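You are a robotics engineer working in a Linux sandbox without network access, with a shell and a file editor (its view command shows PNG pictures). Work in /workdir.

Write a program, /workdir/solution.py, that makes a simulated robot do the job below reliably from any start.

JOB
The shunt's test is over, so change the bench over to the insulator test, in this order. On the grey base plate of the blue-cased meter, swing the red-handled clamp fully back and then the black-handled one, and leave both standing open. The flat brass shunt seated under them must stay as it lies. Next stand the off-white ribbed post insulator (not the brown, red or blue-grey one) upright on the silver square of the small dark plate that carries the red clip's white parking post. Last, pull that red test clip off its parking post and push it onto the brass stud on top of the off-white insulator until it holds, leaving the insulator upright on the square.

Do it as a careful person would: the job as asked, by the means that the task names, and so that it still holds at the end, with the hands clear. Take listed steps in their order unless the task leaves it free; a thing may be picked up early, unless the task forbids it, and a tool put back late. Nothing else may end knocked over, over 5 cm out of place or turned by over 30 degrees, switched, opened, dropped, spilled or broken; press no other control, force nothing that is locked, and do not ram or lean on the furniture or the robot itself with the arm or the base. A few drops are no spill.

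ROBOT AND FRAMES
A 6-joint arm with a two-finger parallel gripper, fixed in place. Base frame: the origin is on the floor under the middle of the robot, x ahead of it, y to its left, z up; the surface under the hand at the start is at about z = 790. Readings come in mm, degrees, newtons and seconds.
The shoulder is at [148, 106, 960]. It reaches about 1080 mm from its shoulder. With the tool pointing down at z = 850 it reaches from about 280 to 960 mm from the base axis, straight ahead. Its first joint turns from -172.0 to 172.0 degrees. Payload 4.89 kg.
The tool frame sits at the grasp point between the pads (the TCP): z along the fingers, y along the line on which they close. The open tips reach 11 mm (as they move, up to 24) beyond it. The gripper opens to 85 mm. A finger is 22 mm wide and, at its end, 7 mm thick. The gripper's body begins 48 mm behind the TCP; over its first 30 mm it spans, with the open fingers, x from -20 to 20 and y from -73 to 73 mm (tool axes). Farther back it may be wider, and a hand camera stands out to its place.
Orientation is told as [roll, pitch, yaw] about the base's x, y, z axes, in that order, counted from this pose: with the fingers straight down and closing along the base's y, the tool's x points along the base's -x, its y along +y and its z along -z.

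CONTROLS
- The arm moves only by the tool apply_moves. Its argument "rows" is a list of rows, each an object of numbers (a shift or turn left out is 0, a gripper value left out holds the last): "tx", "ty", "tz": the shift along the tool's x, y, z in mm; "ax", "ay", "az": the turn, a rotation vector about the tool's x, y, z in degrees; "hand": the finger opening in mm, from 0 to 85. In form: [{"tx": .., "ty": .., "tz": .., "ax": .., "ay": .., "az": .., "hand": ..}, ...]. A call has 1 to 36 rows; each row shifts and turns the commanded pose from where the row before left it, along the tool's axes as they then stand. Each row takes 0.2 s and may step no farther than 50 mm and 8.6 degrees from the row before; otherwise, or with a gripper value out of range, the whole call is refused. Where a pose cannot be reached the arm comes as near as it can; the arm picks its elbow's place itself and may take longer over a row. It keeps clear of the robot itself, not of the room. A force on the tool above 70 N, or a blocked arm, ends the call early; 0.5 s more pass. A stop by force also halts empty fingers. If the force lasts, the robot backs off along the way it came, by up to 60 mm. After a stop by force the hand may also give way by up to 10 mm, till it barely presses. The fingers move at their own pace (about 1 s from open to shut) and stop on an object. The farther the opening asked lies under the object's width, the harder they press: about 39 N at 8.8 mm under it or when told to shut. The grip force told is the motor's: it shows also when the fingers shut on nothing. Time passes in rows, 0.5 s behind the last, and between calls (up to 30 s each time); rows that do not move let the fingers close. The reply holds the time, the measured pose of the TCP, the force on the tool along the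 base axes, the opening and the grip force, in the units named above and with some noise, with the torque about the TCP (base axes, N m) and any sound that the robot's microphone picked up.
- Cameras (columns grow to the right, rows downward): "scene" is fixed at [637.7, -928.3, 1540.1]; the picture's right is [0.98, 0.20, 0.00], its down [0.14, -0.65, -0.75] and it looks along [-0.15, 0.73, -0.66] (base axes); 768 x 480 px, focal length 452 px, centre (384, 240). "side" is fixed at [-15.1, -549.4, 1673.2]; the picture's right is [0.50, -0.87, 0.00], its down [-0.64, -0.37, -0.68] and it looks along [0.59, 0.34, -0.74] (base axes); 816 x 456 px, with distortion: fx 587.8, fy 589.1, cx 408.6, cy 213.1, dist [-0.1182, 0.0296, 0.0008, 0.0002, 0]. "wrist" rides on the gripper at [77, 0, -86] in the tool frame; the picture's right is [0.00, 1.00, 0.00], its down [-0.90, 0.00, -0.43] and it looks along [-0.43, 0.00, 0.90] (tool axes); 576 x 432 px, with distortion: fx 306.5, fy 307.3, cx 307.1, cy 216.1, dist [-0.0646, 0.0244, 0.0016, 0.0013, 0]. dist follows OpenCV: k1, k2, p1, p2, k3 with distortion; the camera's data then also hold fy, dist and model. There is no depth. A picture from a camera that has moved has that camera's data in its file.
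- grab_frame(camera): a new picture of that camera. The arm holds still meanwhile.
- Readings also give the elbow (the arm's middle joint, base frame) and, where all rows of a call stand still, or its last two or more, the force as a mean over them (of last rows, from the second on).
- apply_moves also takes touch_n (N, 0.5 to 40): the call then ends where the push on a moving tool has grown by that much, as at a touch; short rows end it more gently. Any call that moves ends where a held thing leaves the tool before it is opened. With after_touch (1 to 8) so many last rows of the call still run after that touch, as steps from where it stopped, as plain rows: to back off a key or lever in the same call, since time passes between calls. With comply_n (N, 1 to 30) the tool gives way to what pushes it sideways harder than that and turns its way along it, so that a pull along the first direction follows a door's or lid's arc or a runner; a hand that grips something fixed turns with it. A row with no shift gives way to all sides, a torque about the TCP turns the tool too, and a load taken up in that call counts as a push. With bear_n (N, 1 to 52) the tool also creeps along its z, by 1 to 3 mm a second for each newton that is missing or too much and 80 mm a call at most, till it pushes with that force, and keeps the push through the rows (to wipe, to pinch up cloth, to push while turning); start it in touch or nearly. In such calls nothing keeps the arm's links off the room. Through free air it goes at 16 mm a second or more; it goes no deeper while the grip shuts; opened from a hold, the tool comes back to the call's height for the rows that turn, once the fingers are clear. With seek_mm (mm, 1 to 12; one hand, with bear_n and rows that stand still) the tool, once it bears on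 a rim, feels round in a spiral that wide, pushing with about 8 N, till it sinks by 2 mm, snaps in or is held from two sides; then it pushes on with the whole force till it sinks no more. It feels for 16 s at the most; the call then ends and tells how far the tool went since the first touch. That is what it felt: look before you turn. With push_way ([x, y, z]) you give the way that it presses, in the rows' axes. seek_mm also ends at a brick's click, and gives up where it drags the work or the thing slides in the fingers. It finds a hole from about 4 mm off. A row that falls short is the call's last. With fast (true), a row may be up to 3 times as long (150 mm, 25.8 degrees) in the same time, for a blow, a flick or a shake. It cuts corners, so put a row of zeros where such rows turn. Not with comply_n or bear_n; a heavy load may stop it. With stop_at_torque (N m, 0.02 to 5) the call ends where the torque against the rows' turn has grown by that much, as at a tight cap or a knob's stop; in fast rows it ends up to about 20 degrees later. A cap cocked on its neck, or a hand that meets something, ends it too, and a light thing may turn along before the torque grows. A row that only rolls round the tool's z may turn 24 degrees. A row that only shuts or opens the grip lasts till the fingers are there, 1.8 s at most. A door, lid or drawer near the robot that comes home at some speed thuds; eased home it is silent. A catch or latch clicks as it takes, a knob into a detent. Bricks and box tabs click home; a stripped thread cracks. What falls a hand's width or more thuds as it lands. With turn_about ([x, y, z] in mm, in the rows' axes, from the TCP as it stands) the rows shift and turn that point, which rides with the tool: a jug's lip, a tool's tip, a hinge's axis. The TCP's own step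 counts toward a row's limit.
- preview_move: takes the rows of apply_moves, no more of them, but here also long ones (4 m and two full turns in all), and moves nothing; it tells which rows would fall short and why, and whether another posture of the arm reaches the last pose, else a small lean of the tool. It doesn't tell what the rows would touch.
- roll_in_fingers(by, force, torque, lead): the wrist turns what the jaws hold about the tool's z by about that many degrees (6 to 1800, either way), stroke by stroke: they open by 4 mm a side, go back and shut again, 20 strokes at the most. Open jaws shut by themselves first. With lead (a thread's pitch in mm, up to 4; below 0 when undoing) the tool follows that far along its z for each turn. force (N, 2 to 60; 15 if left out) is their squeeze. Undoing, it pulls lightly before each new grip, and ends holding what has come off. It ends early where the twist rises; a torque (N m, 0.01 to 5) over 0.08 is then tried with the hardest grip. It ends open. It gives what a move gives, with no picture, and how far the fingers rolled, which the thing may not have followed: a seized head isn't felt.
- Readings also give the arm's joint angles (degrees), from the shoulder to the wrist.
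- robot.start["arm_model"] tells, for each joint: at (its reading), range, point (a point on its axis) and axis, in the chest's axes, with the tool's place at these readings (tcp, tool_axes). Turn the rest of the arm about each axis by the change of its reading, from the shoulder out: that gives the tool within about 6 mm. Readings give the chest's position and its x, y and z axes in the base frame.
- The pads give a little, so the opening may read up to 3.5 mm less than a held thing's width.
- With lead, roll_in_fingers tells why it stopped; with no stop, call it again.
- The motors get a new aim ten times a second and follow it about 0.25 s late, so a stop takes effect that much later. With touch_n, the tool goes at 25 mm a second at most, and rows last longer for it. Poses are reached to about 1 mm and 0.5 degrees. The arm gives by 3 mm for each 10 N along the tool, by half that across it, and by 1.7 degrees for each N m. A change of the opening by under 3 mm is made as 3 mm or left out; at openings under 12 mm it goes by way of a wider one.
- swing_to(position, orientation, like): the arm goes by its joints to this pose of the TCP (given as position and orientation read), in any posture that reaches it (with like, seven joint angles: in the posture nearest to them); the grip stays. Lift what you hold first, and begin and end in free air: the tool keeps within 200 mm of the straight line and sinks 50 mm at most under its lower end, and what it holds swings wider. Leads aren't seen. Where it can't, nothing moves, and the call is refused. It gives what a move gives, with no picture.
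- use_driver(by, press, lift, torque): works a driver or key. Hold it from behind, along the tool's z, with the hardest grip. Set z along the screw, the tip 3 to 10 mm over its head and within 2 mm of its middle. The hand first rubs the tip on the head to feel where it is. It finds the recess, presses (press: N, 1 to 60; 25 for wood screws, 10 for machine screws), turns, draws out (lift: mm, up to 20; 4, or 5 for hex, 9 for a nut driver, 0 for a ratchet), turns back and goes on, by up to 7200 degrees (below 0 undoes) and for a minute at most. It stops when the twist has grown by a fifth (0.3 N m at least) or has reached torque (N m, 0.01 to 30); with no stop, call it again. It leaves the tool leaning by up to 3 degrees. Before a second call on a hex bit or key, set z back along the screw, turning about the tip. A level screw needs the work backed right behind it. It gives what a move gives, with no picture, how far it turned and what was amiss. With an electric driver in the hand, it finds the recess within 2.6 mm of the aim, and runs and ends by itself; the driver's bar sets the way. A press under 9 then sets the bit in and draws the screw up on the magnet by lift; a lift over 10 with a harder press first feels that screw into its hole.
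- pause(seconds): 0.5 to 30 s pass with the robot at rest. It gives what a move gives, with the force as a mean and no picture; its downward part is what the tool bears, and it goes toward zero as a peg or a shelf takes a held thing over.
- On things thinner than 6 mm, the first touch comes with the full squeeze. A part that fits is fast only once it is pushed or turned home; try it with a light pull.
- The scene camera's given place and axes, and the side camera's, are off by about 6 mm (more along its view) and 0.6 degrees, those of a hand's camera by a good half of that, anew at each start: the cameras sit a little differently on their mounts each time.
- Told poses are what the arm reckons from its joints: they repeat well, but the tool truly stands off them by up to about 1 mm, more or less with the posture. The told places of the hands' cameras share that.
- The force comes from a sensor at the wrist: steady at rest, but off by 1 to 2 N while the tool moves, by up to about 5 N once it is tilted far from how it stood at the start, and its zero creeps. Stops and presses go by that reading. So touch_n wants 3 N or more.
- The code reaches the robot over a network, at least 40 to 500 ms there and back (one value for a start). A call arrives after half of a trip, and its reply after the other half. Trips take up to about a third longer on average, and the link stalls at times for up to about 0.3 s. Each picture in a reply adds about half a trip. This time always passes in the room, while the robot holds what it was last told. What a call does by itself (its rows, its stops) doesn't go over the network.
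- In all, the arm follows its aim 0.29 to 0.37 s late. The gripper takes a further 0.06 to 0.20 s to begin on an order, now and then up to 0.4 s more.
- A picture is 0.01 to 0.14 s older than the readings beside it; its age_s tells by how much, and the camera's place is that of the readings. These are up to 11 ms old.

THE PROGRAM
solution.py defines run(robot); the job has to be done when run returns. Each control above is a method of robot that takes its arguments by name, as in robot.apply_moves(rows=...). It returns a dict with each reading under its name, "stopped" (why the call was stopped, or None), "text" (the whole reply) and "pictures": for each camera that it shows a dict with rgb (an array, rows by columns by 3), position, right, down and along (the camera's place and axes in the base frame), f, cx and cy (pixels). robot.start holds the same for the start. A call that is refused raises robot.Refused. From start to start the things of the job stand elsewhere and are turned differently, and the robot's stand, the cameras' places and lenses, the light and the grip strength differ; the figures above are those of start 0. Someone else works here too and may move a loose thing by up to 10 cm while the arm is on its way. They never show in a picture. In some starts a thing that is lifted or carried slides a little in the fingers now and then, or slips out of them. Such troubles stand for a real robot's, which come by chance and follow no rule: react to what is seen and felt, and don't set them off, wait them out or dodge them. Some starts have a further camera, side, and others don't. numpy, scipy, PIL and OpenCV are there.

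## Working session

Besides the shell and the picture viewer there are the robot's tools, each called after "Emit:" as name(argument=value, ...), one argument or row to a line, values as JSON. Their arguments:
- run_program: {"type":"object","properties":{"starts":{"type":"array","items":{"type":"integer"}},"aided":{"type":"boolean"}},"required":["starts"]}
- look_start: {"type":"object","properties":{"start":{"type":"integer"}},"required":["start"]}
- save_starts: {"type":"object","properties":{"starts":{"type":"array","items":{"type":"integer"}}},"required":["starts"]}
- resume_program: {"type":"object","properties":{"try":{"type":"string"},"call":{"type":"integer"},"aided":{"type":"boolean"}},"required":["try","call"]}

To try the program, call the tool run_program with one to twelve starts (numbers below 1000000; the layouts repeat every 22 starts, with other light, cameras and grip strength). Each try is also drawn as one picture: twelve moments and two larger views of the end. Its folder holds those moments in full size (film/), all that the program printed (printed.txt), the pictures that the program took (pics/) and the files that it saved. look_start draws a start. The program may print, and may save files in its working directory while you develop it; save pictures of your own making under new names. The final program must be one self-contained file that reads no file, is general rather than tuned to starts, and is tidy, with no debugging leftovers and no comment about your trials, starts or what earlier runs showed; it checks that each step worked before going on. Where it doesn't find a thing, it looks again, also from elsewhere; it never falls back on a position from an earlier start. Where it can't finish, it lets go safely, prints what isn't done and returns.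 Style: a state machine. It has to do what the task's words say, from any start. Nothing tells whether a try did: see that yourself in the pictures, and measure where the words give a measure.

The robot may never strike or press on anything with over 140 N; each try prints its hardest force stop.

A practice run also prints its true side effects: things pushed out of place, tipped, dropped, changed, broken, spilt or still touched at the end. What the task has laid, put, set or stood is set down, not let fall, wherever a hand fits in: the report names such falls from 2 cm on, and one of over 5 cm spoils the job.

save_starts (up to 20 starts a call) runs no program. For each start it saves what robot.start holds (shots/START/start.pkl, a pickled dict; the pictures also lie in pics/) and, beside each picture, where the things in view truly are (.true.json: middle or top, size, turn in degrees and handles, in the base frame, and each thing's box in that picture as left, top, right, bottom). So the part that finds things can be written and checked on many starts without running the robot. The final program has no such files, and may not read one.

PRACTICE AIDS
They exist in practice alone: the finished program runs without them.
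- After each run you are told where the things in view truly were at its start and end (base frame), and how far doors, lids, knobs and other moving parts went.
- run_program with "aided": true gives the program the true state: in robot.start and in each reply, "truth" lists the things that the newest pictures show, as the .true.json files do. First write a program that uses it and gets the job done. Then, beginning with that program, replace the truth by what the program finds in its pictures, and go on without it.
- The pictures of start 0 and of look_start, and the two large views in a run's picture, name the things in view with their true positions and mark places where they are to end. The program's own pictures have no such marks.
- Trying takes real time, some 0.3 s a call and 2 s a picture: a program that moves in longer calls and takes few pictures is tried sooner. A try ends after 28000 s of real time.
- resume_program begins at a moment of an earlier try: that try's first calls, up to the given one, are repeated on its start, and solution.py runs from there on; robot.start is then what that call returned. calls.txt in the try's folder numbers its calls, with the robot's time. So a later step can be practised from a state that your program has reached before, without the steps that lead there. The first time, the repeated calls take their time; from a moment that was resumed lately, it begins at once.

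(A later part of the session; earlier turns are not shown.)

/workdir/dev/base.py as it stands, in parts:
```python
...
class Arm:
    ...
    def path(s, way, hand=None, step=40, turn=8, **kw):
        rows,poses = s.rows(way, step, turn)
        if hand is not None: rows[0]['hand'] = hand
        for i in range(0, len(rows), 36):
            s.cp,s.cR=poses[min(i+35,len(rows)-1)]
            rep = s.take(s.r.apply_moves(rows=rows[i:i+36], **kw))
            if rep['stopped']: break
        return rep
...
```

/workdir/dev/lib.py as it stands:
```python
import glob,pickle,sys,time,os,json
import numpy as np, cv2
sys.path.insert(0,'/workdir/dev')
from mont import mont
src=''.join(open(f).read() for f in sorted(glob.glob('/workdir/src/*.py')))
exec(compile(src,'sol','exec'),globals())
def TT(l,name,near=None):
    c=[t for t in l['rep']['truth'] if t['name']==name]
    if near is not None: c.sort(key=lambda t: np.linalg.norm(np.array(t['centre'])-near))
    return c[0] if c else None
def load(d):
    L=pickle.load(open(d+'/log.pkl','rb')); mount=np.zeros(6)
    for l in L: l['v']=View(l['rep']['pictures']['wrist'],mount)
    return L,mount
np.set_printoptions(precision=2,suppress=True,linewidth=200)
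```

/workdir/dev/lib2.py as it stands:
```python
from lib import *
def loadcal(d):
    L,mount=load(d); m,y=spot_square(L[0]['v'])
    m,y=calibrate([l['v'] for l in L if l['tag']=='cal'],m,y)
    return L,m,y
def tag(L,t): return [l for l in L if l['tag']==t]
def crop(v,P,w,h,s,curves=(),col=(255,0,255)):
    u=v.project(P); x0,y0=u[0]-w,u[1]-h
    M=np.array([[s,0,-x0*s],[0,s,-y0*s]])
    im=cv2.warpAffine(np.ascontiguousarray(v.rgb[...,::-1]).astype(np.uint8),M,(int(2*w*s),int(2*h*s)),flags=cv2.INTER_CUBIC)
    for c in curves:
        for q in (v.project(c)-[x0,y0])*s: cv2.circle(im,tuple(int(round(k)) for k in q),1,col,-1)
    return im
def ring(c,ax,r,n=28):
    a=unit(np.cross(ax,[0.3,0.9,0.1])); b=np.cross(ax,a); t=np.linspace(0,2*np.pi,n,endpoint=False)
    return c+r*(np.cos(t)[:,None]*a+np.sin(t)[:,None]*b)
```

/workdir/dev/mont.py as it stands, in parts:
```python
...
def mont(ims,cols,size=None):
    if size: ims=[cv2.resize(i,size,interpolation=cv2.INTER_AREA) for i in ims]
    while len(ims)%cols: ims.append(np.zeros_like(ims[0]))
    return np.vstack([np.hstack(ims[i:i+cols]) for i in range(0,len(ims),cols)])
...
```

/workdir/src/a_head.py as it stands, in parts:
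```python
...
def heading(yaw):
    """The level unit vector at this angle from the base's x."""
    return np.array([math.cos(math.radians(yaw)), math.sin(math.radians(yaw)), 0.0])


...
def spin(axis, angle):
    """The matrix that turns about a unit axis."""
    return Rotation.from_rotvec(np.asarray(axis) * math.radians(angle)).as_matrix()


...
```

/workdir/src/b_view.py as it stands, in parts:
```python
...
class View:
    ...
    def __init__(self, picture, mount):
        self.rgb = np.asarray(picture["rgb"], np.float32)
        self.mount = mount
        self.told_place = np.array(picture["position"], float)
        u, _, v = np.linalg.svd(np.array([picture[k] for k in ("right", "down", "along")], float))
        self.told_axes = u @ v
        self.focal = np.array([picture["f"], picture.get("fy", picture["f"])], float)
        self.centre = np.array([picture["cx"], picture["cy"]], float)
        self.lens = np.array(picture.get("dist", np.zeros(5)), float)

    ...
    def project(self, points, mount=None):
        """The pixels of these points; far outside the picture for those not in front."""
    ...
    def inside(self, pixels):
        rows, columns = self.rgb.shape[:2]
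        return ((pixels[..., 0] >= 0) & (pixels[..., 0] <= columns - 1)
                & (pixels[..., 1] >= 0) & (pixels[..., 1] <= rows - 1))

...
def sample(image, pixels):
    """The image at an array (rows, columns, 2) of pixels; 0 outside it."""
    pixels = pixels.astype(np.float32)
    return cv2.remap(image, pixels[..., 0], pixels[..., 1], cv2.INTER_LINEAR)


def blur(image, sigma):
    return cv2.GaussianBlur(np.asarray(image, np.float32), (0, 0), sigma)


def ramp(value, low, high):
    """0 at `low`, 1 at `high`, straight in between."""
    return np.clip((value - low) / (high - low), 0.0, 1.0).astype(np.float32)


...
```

```bash
cd /workdir && cat > src/d_outline.py <<'E'

# ---------------------------------------------------------------- outlines of known shapes

def round_body(profile, count=24):
    """Points on a round body about z, from pairs of height and radius."""
    return np.array([radius * heading(360 * k / count) + height * UP
                     for height, radius in profile for k in range(count)])


def rounded_box(size, radius):
    """Points on a box with rounded edges, about its middle."""
    ball = round_body([(radius * math.sin(a), radius * math.cos(a)) for a in np.radians([-80, -40, 0, 40, 80])], 12)
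    corners = np.array([[x, y, z] for x in (-1, 1) for y in (-1, 1) for z in (-1, 1)])
    return np.array([corner * (np.array(size) / 2 - radius) + point
                     for corner in corners for point in ball if min(corner * point) > -1e-6])


def redness(rgb):
    return rgb @ np.float32([1, -2, 1])


def darkness(rgb):
    return -rgb.mean(-1)


def brassiness(rgb):
    return -rgb[..., 2]


def paleness(rgb):
    return 2 * rgb.min(-1) - rgb.max(-1)


def find_edges(view, image, points, reach):
    """Look across the expected outline of a convex body for a fall in `image`.  Gives, for spots
    along the outline: their mix of the body's points, outward normal, edge pixel and weight."""
    count, step = 48, 0.5
    pixels = view.project(points)
    first = cv2.convexHull(pixels.astype(np.float32), returnPoints=False)[:, 0]
    second = np.roll(first, -1)
    sides = pixels[second] - pixels[first]
    lengths = np.linalg.norm(sides, axis=1) + 1e-9
    ends = np.cumsum(lengths)
    along = (np.arange(count) + 0.5) / count * ends[-1]
    side, each = np.searchsorted(ends, along), np.arange(count)
    mix = np.zeros((count, len(points)))
    mix[each, first[side]] = (ends[side] - along) / lengths[side]
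    mix[each, second[side]] += 1 - mix.sum(1)
    spots = view.project(mix @ points)
    normals = sides[side, ::-1] * [1, -1] / lengths[side, None]

    offsets = np.arange(-reach - 1, reach + 1 + step / 2, step)
    profile = sample(image, spots[:, None] + offsets[:, None] * normals[:, None])
    fall, offsets = profile[:, :-4] - profile[:, 4:], offsets[2:-2]
    best = 1 + np.argmax((fall * np.exp(-0.5 * (offsets / reach) ** 2))[:, 1:-1], axis=1)
    before, top, after = (fall[each, best + k] for k in (-1, 0, 1))
    bend = np.minimum(before - 2 * top + after, -1e-3)
    edges = spots + (offsets[best] + step * np.clip((before - after) / (2 * bend), -2, 2))[:, None] * normals
    seen = view.inside(spots - reach) & view.inside(spots + reach)
    return mix, normals, edges, seen * ramp(top / view.light, 0.04, 0.16)


def fit_outline(views, parts, place, start, spread, reach=10):
    """Fit a thing's pose to its edges in the views.  `parts` are pairs of a colour measure and
    a convex body; `place(x, body)` puts a body in the base frame; `start` and `spread` say what
    is expected of x.  Returns x and the share of the outline that was found."""
    start, spread = np.array(start, float), np.array(spread, float)
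    layers = [(view, blur(measure(view.rgb), 0.8), body) for view in views for measure, body in parts]
    x = start
    for span in (reach, reach, max(reach // 2, 3), 3, 3):
        found = [(view, body, *find_edges(view, image, place(x, body), span)) for view, image, body in layers]
        weights = np.concatenate([entry[-1] for entry in found])

        def misses(x):
            return np.concatenate([((view.project(place(x, mix @ body)) - edges) * normals).sum(1)
                                   for view, body, mix, normals, edges, _ in found])

        x = least_squares(lambda x: np.r_[weights * misses(x), (x - start) / spread], x, x_scale=spread,
                          loss="cauchy", f_scale=span / 3, max_nfev=12).x
    return x, float(np.mean((weights > 0.3) & (abs(misses(x)) < 1.5)))
E
python3 - <<'E'
import re
s=open('/workdir/src/b_view.py').read()
s=s.replace('''        self.mount = mount
''','''        self.light = float(np.median(self.rgb.mean(-1))) + 1
        self.mount = mount
''',1)
open('/workdir/src/b_view.py','w').write(s)
E
cat > dev/t3.py <<'E'
from lib2 import *
D=sorted(glob.glob('runs/006*')+glob.glob('runs/007*'))
if not os.path.exists('dev/cal.pkl'):
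    C={}
    for d in D:
        L,m,y=loadcal(d); C[d]=(L[0]['v'].mount.copy(),m,y)
    pickle.dump(C,open('dev/cal.pkl','wb'))
C=pickle.load(open('dev/cal.pkl','rb'))
def each():
    for d in D:
        L,mount=load(d); mount[:]=C[d][0]; yield d,L,C[d][1],C[d][2]
E
cat > dev/t4.py <<'E'
from t3 import *
# shape of the handles: x,y,z, elevation, yaw, radius, length
for d,L,m,y in each():
    V=[l['v'] for l in L if l['tag'].startswith('clamp')]
    for name,meas in (('left',redness),('right',darkness)):
        t=TT(tag(L,'clampA')[0],f'micro-ohmmeter {name} clamp'); h=np.array(t['handles'][0])
        body=round_body([(-30,9),(28,9),(30,7.5)])
        def place(x,b): return x[:3]+(b*[x[5],x[5],x[6]])@(spin(UP,x[4])@spin([0,1,0],x[3]-90)).T
        t0=time.time()
        x,sh=fit_outline(V,[(meas,body)],place,np.r_[h+[3,-3,2],15,0,1,1],[10,10,10,5,5,.2,.2])
        print(d[5:],name,x[:3]-h,x[3:5],x[5]*9,x[6]*60,round(sh,2),round(time.time()-t0,2))
E
python3 dev/t4.py
```

```text
006_start0 left [0.51 0.8  0.4 ] [17.09 -0.26] 8.861000560991892 60.4551726078101 1.0 0.06
006_start0 right [ 0.35 -0.51 -0.03] [16.74 -0.02] 8.755155770802098 60.39103956553962 0.92 0.07
006_start13 left [-0.37  0.72  0.78] [17.13 -0.25] 8.885485684364722 60.514096389631064 1.0 0.06
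006_start13 right [-0.74 -0.33  0.49] [16.55  0.07] 8.885513432411408 60.1376900998526 0.93 0.08
006_start4 left [-0.71 -0.26  0.27] [17.38 -0.03] 8.88151914547354 60.37034182806838 1.0 0.09
006_start4 right [-0.9  -1.31  0.29] [16.71  0.24] 8.837097137379269 60.209821110215806 0.88 0.11
007_start1 left [-0.41  0.12  0.27] [17.28  0.03] 8.861630147307396 60.373668374456116 1.0 0.07
007_start1 right [-0.27 -0.77  0.02] [17.01  0.19] 8.774971016371307 60.26955231971686 0.89 0.08
007_start10 left [-0.12  0.22  0.65] [17.16 -0.14] 8.919497941092633 60.39821683796457 1.0 0.07
007_start10 right [-0.09 -0.9   0.17] [16.84  0.1 ] 8.87737185077271 60.637104831949735 0.88 0.09
007_start12 left [0.51 0.57 0.96] [17.39 -0.  ] 8.82412912176891 60.472689159029805 1.0 0.08
007_start12 right [ 0.58 -0.5   0.39] [16.77  0.07] 8.707348582986329 60.22645228473947 0.89 0.09
007_start14 left [-0.36  0.67 -0.09] [17.16  0.24] 8.897865252182001 60.515085241921646 1.0 0.1
007_start14 right [ 0.41 -0.64 -0.62] [17.04  0.28] 8.843680638500393 60.653345002024125 0.87 0.12
007_start16 left [0.13 0.65 0.49] [17.19 -0.16] 8.941131954638953 60.602886664523254 1.0 0.06
007_start16 right [ 0.18 -0.83 -0.08] [17.18 -0.28] 8.965624754761533 60.95054258592859 0.86 0.09
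007_start2 left [-0.24  0.1   0.47] [17.1   0.06] 8.860818777260294 60.31584929929886 1.0 0.09
007_start2 right [ 0.46 -1.14 -0.39] [17.12  0.06] 8.794949273144166 60.52617909220701 0.85 0.13
007_start3 left [0.27 0.76 0.52] [17.37 -0.08] 8.93331162596313 60.554071914389105 1.0 0.07
007_start3 right [ 0.4  -0.46  0.32] [16.9  0.1] 8.915137358617798 60.292212067574255 0.88 0.15
007_start5 left [1.58 1.55 1.35] [16.98 -0.33] 8.878388271858771 60.340778197829394 1.0 0.11
007_start5 right [1.47 0.36 0.45] [16.71 -0.02] 8.840097234427617 60.442939814003985 0.9 0.13
007_start7 left [0.08 0.02 0.57] [17.7  -0.06] 8.866118828465332 60.46354941084139 1.0 0.11
007_start7 right [-0.22 -0.95  0.62] [17.28 -0.14] 8.79327942916334 60.449621646856336 0.9 0.13
007_start8 left [-0.13  0.71  0.08] [17.14 -0.1 ] 8.920114145624314 60.522185028181504 1.0 0.11
007_start8 right [ 0.07 -0.56 -0.34] [16.98  0.07] 8.820097240553313 60.57441021481452 0.93 0.14
```

```bash
cd /workdir && cat > dev/t5.py <<'E'
from t3 import *
for d,L,m,y in each():
    out=[]
    # stud on the square
    for tags in (('stud',),('stud','clipA','clipB'),('insSurvey','ins','insAbove')):
        ls=[l for l in L if l['tag'] in tags][-len(tags):]
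        c=np.array(TT(ls[-1],'post insulator',ls[-1]['p'])['centre'])
        V=[l['v'] for l in ls]
        body=round_body([(-9,11.5),(0,11.5)])
        def place(x,b): return x[:3]+b*[x[3],x[3],x[4]]
        x,sh=fit_outline(V,[(brassiness,body)],place,np.r_[c+[2,-2,45],1,1],[10,10,.3 if len(V)==1 else 5,.2,.3],6)
        out+=[x[:3]-c-[0,0,45],np.array([x[3]*11.5,x[4]*9,sh])]
    print(d[5:],*out)
E
python3 dev/t5.py; python3 - <<'E'
import sys; sys.path.insert(0,'/workdir/dev')
from t3 import *
ims=[]
for d,L,m,y in each():
    if len(ims)>=12: break
    for t in ('stud','clipA','clipGrip'):
        l=tag(L,t)[0]; c=np.array(TT(l,'post insulator',m)['centre'])
        ims.append(crop(l['v'],c+[0,0,25],75,75,2.6))
cv2.imwrite('dev/v.png',mont(ims,3)[:, :] if 0 else mont(ims,4))
E
```

```text
006_start0 [-0.49  0.86 -0.  ] [12.08  5.56  0.98] [-0.57  1.15  0.33] [12.02  5.36  0.94] [ 0.36  0.34 -0.76] [12.19  5.43  0.99]
006_start13 [-0.11  0.25 -0.  ] [12.06  6.07  1.  ] [-0.81  0.44  1.38] [12.    5.61  0.88] [-1.57 -0.18  1.71] [11.97  5.69  0.99]
006_start4 [-1.26 -1.02 -0.  ] [12.09  5.51  1.  ] [-1.7  -0.76  0.77] [11.98  5.55  0.82] [-0.95 -1.14  0.45] [12.05  5.28  0.9 ]
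007_start1 [-0.66 -0.35 -0.  ] [12.    6.07  1.  ] [-1.13 -0.09  0.64] [11.97  5.71  0.78] [-0.91 -0.78  0.21] [12.1  5.1  1. ]
007_start10 [ 0.12 -0.66 -0.  ] [12.18  5.19  1.  ] [-0.28 -0.31  0.82] [12.04  5.42  0.92] [-1.49 -0.1   1.85] [12.02  4.94  0.97]
007_start12 [ 0.59 -0.04 -0.  ] [12.06  5.97  1.  ] [0.14 0.21 0.65] [12.04  5.31  0.91] [-0.01  0.09  1.07] [11.98  5.49  0.98]
007_start14 [-0.57  0.39 -0.  ] [12.08  5.63  1.  ] [-1.37  0.81  0.49] [12.    5.81  0.8 ] [-0.85 -0.11  0.45] [12.04  5.98  0.97]
007_start16 [-0.43  0.43 -0.  ] [12.16  5.58  1.  ] [-0.97  0.72  1.17] [12.05  5.49  0.85] [-0.84 -0.01  1.52] [12.02  5.98  0.98]
007_start2 [-0.22 -0.48 -0.  ] [12.05  5.52  1.  ] [-0.51 -0.08 -0.06] [11.99  5.68  0.88] [-0.2   0.01 -0.35] [12.15  4.81  0.92]
007_start3 [-0.03 -0.43 -0.  ] [12.13  5.64  1.  ] [-0.72 -0.15  1.03] [12.07  5.07  0.78] [-0.82  0.27  1.46] [11.99  5.81  1.  ]
007_start5 [ 1.22  1.49 -0.  ] [12.04  6.18  1.  ] [0.63 1.67 1.59] [12.01  5.32  0.94] [0.2  1.94 0.03] [12.17  5.7   1.  ]
007_start7 [ 0.36 -0.07 -0.  ] [12.11  5.91  1.  ] [-0.53  0.27  1.57] [11.9   6.3   0.85] [-0.38 -0.44  1.38] [11.96  5.56  0.98]
007_start8 [-0.53 -0.31 -0.  ] [12.07  5.69  1.  ] [-1.05 -0.06  0.92] [11.95  5.63  0.82] [-1.28  0.02  1.26] [11.96  5.58  0.98]
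```

View /workdir/dev/v.png

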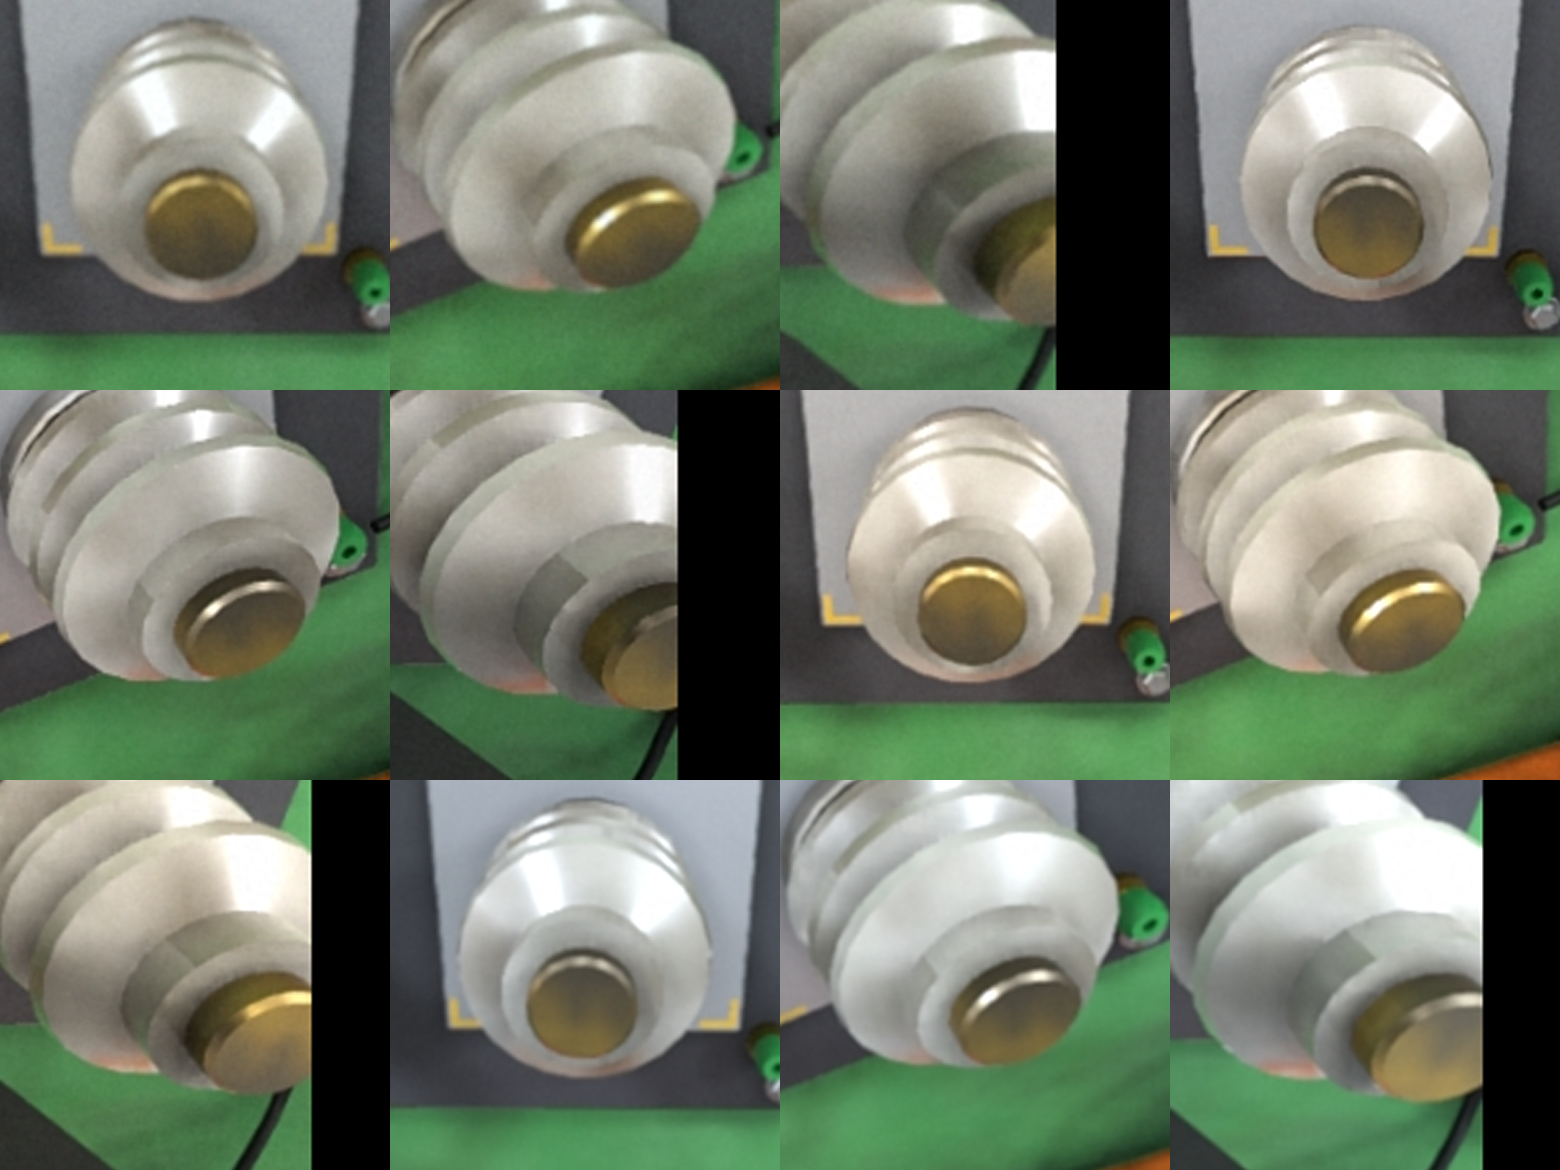

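```bash
cd /workdir && cat > dev/t6.py <<'E'
from t3 import *
ims=[]
for d,L,m,y in each():
    out=[]
    ls=[l for l in L if l['tag'] in ('stud','clipA','clipB')]
    c=np.array(TT(ls[-1],'test clip')['centre'])
    V=[l['v'] for l in ls]
    for rad in (3,4,5):
        body=rounded_box((26,22,44),rad)
        def place(x,b): return x[:3]+(b*x[4:7])@spin(UP,x[3]).T
        x,sh=fit_outline(V,[(redness,body)],place,np.r_[c+[2,-2,7],0,1,1,1],[10,10,10,10,.2,.2,.2],8)
        out+=[x[:3]-c,np.r_[x[3],x[4:7]*[26,22,44],sh]]
    print(d[5:],*out[2:4],out[1][-1],out[5][-1])
    if len(ims)<12:
        for l in ls+tag(L,'clipGrip'): ims.append(crop(l['v'],c,75,75,2.6,[place(x,body)],(0,255,255)))
cv2.imwrite('dev/v.png',mont(ims,4))
for d,L,m,y in each():
    ls=[l for l in L if l['tag'] in ('insSurvey','ins','insAbove')][-2:]
    c=np.array(TT(ls[-1],'post insulator',ls[-1]['p'])['centre'])-[0,0,45]
    V=[l['v'] for l in ls]
    stud=round_body([(84,12),(89,12),(90,11)]); body=round_body([(0,25),(18,30),(62,30),(84,17)])
    def place(x,b): return x[:3]+b@Rotation.from_rotvec(np.r_[np.radians(x[3:5]),0]).as_matrix().T
    x,sh=fit_outline(V,[(brassiness,stud),(paleness,body)],place,np.r_[c+[2,-2,0],0,0],[10,10,3,10,10],8)
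    x1,sh1=fit_outline(V[-1:],[(brassiness,stud),(paleness,body)],place,np.r_[c+[2,-2,0],0,0],[10,10,.3,10,10],8)
    print(d[5:],x-np.r_[c,0,0],round(sh,2),x1-np.r_[c,0,0],round(sh1,2))
E
python3 dev/t6.py
```

```text
006_start0 [-1.05  0.31  7.61] [ 0.24 24.72 21.32 46.44  0.94] 0.8680555555555556 0.9583333333333334
006_start13 [-1.64  0.32  7.48] [ 0.54 24.79 21.22 46.42  0.94] 0.8819444444444444 0.9583333333333334
006_start4 [-1.42 -0.86  7.19] [ 0.79 24.75 21.36 46.35  0.91] 0.8611111111111112 0.9444444444444444
007_start1 [-1.21 -0.21  6.76] [ 0.07 24.51 21.48 47.21  0.86] 0.8611111111111112 0.8819444444444444
007_start10 [-1.11 -0.23  7.53] [ 0.17 24.64 21.33 46.66  0.92] 0.9236111111111112 0.9583333333333334
007_start12 [-0.28 -0.01  7.21] [ 0.06 24.6  21.36 46.7   0.9 ] 0.875 0.9722222222222222
007_start14 [-0.72  0.02  6.04] [ 0.14 24.26 21.79 47.47  0.82] 0.8125 0.875
007_start16 [-1.13  0.19  7.72] [ 0.19 24.84 21.34 46.44  0.88] 0.8472222222222222 0.9305555555555556
007_start2 [-0.28 -0.78  6.18] [-0.33 24.5  21.57 47.02  0.96] 0.9027777777777778 0.9652777777777778
007_start3 [-0.96  0.52  7.88] [ 0.1  24.49 21.41 47.78  0.83] 0.8125 0.8333333333333334
007_start5 [-0.48  1.71  8.1 ] [ 0.17 24.71 21.3  46.02  0.93] 0.8819444444444444 0.9513888888888888
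007_start7 [-0.86 -0.13  7.61] [-0.43 24.37 21.42 47.19  0.91] 0.8958333333333334 0.9444444444444444
007_start8 [-1.37  0.11  7.07] [ 0.3  24.59 21.53 46.77  0.9 ] 0.8402777777777778 0.9166666666666666
006_start0 [-0.94  0.42  6.94  0.13 -1.67] 0.81 [-0.91  0.5   5.96  0.08 -1.26] 0.8
006_start13 [-1.83 -0.48  6.94 -0.13 -1.28] 0.85 [-3.21 -1.35  0.06 -0.7   4.74] 0.47
006_start4 [-0.87 -0.51  3.65  0.24 -0.94] 0.78 [-1.09 -0.2   5.76 -0.18 -1.6 ] 0.84
007_start1 [-1.29 -1.36  2.23 -0.2   0.03] 0.77 [-1.48 -1.61  4.46  0.3  -0.43] 0.86
007_start10 [-1.3   0.19  6.24  0.11 -1.37] 0.89 [-1.1   0.44  5.81  0.22 -1.29] 0.84
007_start12 [-0.5   0.75  6.4   0.5  -1.45] 0.89 [-0.55  1.02  5.25  0.63 -0.97] 0.8
007_start14 [ 0.31 -0.35  6.83 -0.26 -2.85] 0.89 [ 0.35 -0.32  6.74 -0.21 -2.71] 0.82
007_start16 [-1.63 -0.28  7.   -0.23 -1.3 ] 0.9 [-1.77 -0.25  6.78 -0.25 -1.09] 0.86
007_start2 [ 0.22  1.04  1.7   0.48 -0.56] 0.73 [-0.68  1.14  3.94 -0.45 -0.46] 0.83
007_start3 [-1.13 -0.02  5.03 -0.48 -0.64] 0.79 [-1.77  0.69  7.32 -0.65 -0.86] 0.84
007_start5 [-0.7   1.57  2.66  0.11 -0.01] 0.74 [-0.93  0.9   5.9   0.74 -0.78] 0.83
007_start7 [ 1.44 -0.93  6.96 -0.31 -2.97] 0.86 [ 1.38 -1.14  7.33 -0.55 -2.8 ] 0.77
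007_start8 [-1.41  0.1   7.02  0.04 -1.53] 0.89 [-1.64  0.04  6.15  0.   -1.14] 0.82
```

View /workdir/dev/v.png

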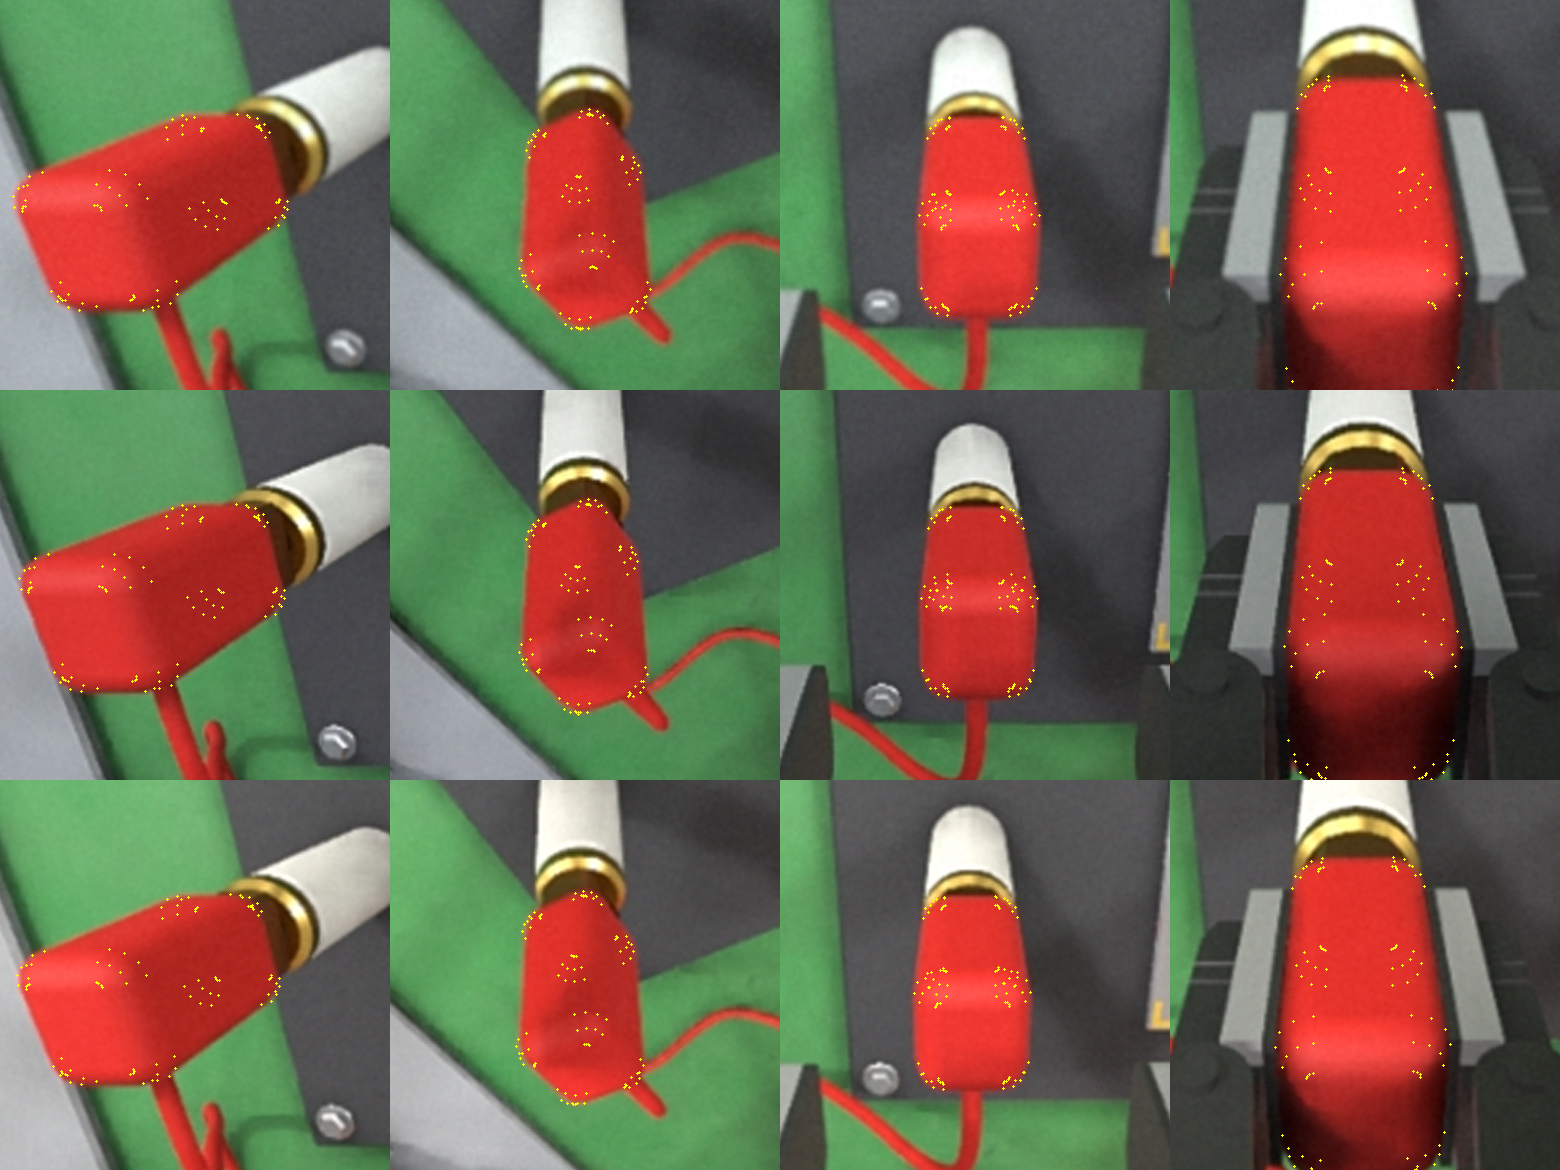

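```bash
cd /workdir && cat > dev/t7.py <<'E'
from t3 import *
def rr(profile):
    return np.array([[sx*(hx-r+r*math.cos(a)),sy*(hy-r+r*math.sin(a)),z] for z,hx,hy,r in profile for sx in(1,-1) for sy in (1,-1) for a in np.radians([0,30,60,90])])
# boot: linear in params, so make "body" an index basis
A=[];B=[]
for d,L,m,y in each():
    ls=[l for l in L if l['tag'] in ('stud','clipA','clipB','insCarried','insSurvey')]+tag(L,'cal')
    c=np.array(TT(tag(L,'clipA')[0],'test clip')['centre']); c[2]=m[2]+64
    V=[l['v'] for l in ls]
    def prof(x): return rr([(x[3],x[4],x[5],x[6]),(x[7],x[8],x[9],x[10]),(x[11]-x[12],x[8],x[9],x[10]),(x[11]-.3*x[12],x[8]-.3*x[12],x[9]-.3*x[12],x[10]*.8),(x[11],x[8]-x[12],x[9]-x[12],x[10]*.4)])
    x0=np.r_[c[:2],0,15,11.5,10,3,30,13,11,5,58.5,4]
    body=np.eye(len(prof(x0)))
    x,sh=fit_outline(V,[(redness,body)],lambda x,b:np.r_[x[:2],c[2]]+b@prof(x),x0,[5,5,1,3,2,2,2,10,2,2,2,3,2],5)
    x[:2]-=c[:2]; print(d[5:],x,round(sh,2)); A.append(x)
    ls=[l for l in L if l['tag'] in ('insSurvey','ins','insAbove')][-2:]
    if np.linalg.norm(np.array(TT(tag(L,'insSurvey')[0],'post insulator',m)['centre'])-TT(ls[-1],'post insulator',ls[-1]['p'])['centre'])<1: ls+=tag(L,'insSurvey')+tag(L,'survey')+tag(L,'cal')
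    V=[l['v'] for l in ls]
    c=np.array(TT(ls[1],'post insulator',ls[1]['p'])['centre'])-[0,0,45]; c[2]=m[2]-12
    stud=round_body([(84,12),(89,12),(90,11)])
    c,sh=fit_outline(V[:2],[(brassiness,stud)],lambda x,b:x+b,c,[5,5,.1],6)
    def prof(x): return round_body([(x[0],x[1]),(x[2],x[3]),(x[4],x[3]),(84,x[5])])
    x0=[2,27,20,30,64,17]; body=np.eye(len(prof(x0)))
    x,sh=fit_outline(V,[(paleness,body)],lambda x,b:c+b@prof(x),x0,[3,3,8,1,8,2],6); B.append(np.r_[x,sh])
print(np.median(A,0)); print(np.array(B))
ims=[]
for l in ls[:4]: ims.append(crop(l['v'],c+[0,0,45],65,65,3,[c+prof(x),c+stud]))
cv2.imwrite('dev/v.png',mont(ims,4))
E
python3 dev/t7.py
```

```text
006_start0 [-0.66 -0.41  0.   14.88 12.64 11.01  6.18 20.23 12.76 10.64  4.71 59.26  5.19] 0.74
006_start13 [-1.32 -0.55  0.   15.18 12.54 10.92  5.86 18.02 12.8  10.61  4.87 59.08  4.34] 0.73
006_start4 [-0.87 -1.62  0.   14.9  12.51 10.71  5.8  17.85 12.78 10.72  4.91 59.51  4.95] 0.75
007_start1 [-0.84 -0.83  0.   14.4  12.43 10.26  5.92 18.87 12.81 10.91  5.48 59.05  4.4 ] 0.73
007_start10 [-0.67 -0.85 -0.   15.15 12.54 10.7   5.95 22.87 12.86 10.89  5.43 59.24  4.55] 0.79
007_start12 [-0.11 -0.33  0.   14.65 12.57 10.75  5.96 21.09 12.82 10.91  5.4  58.83  4.87] 0.79
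007_start14 [-0.26 -0.54  0.   14.74 12.76 10.83  6.18 23.48 12.74 10.87  5.01 59.18  5.06] 0.73
007_start16 [-0.75 -0.66 -0.   15.36 12.67 10.88  6.02 22.89 12.89 10.81  5.24 59.29  4.71] 0.7
007_start2 [ 0.02 -1.06  0.   14.45 12.67 10.74  6.4  17.46 12.83 11.06  5.63 59.11  5.04] 0.79
007_start3 [-0.51 -0.27  0.   15.77 12.66 10.92  6.33 21.21 12.68 10.7   4.86 59.69  4.21] 0.76
007_start5 [-0.09  0.9  -0.   15.42 12.66 11.16  6.26 27.38 12.79 10.65  4.81 59.29  5.  ] 0.74
007_start7 [-0.49 -0.81 -0.   15.81 12.79 10.8   6.22 21.62 12.76 10.87  5.1  59.17  4.12] 0.78
007_start8 [-0.96 -0.53 -0.   14.86 12.58 11.19  6.89 20.83 12.82 10.67  5.18 59.17  4.6 ] 0.69
[-0.66 -0.55  0.   14.9  12.64 10.83  6.18 21.09 12.8  10.81  5.1  59.18  4.71]
[[ 9.19 26.45 21.92 30.68 66.5  18.25  0.69]
 [ 6.5  25.62 19.79 30.2  66.23 17.47  0.78]
 [ 7.47 25.42 21.09 30.6  66.03 17.67  0.62]
 [ 8.55 26.61 19.88 30.75 65.56 17.97  0.66]
 [ 2.37 26.12 21.02 30.92 65.58 17.83  0.95]
 [ 8.69 26.61 21.67 30.84 66.09 18.1   0.71]
 [ 5.22 26.25 22.71 30.28 65.39 17.79  0.81]
 [ 6.04 26.04 20.45 30.06 66.4  17.69  0.68]
 [ 2.39 25.36 20.45 30.71 65.93 17.63  0.94]
 [ 6.96 26.68 20.78 30.59 65.3  15.3   0.7 ]
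 [ 9.3  25.38 21.59 30.71 66.14 18.13  0.59]
 [ 7.41 25.52 26.43 30.97 65.52 18.29  0.66]
 [ 6.99 26.33 21.2  30.25 66.39 17.2   0.68]]
```

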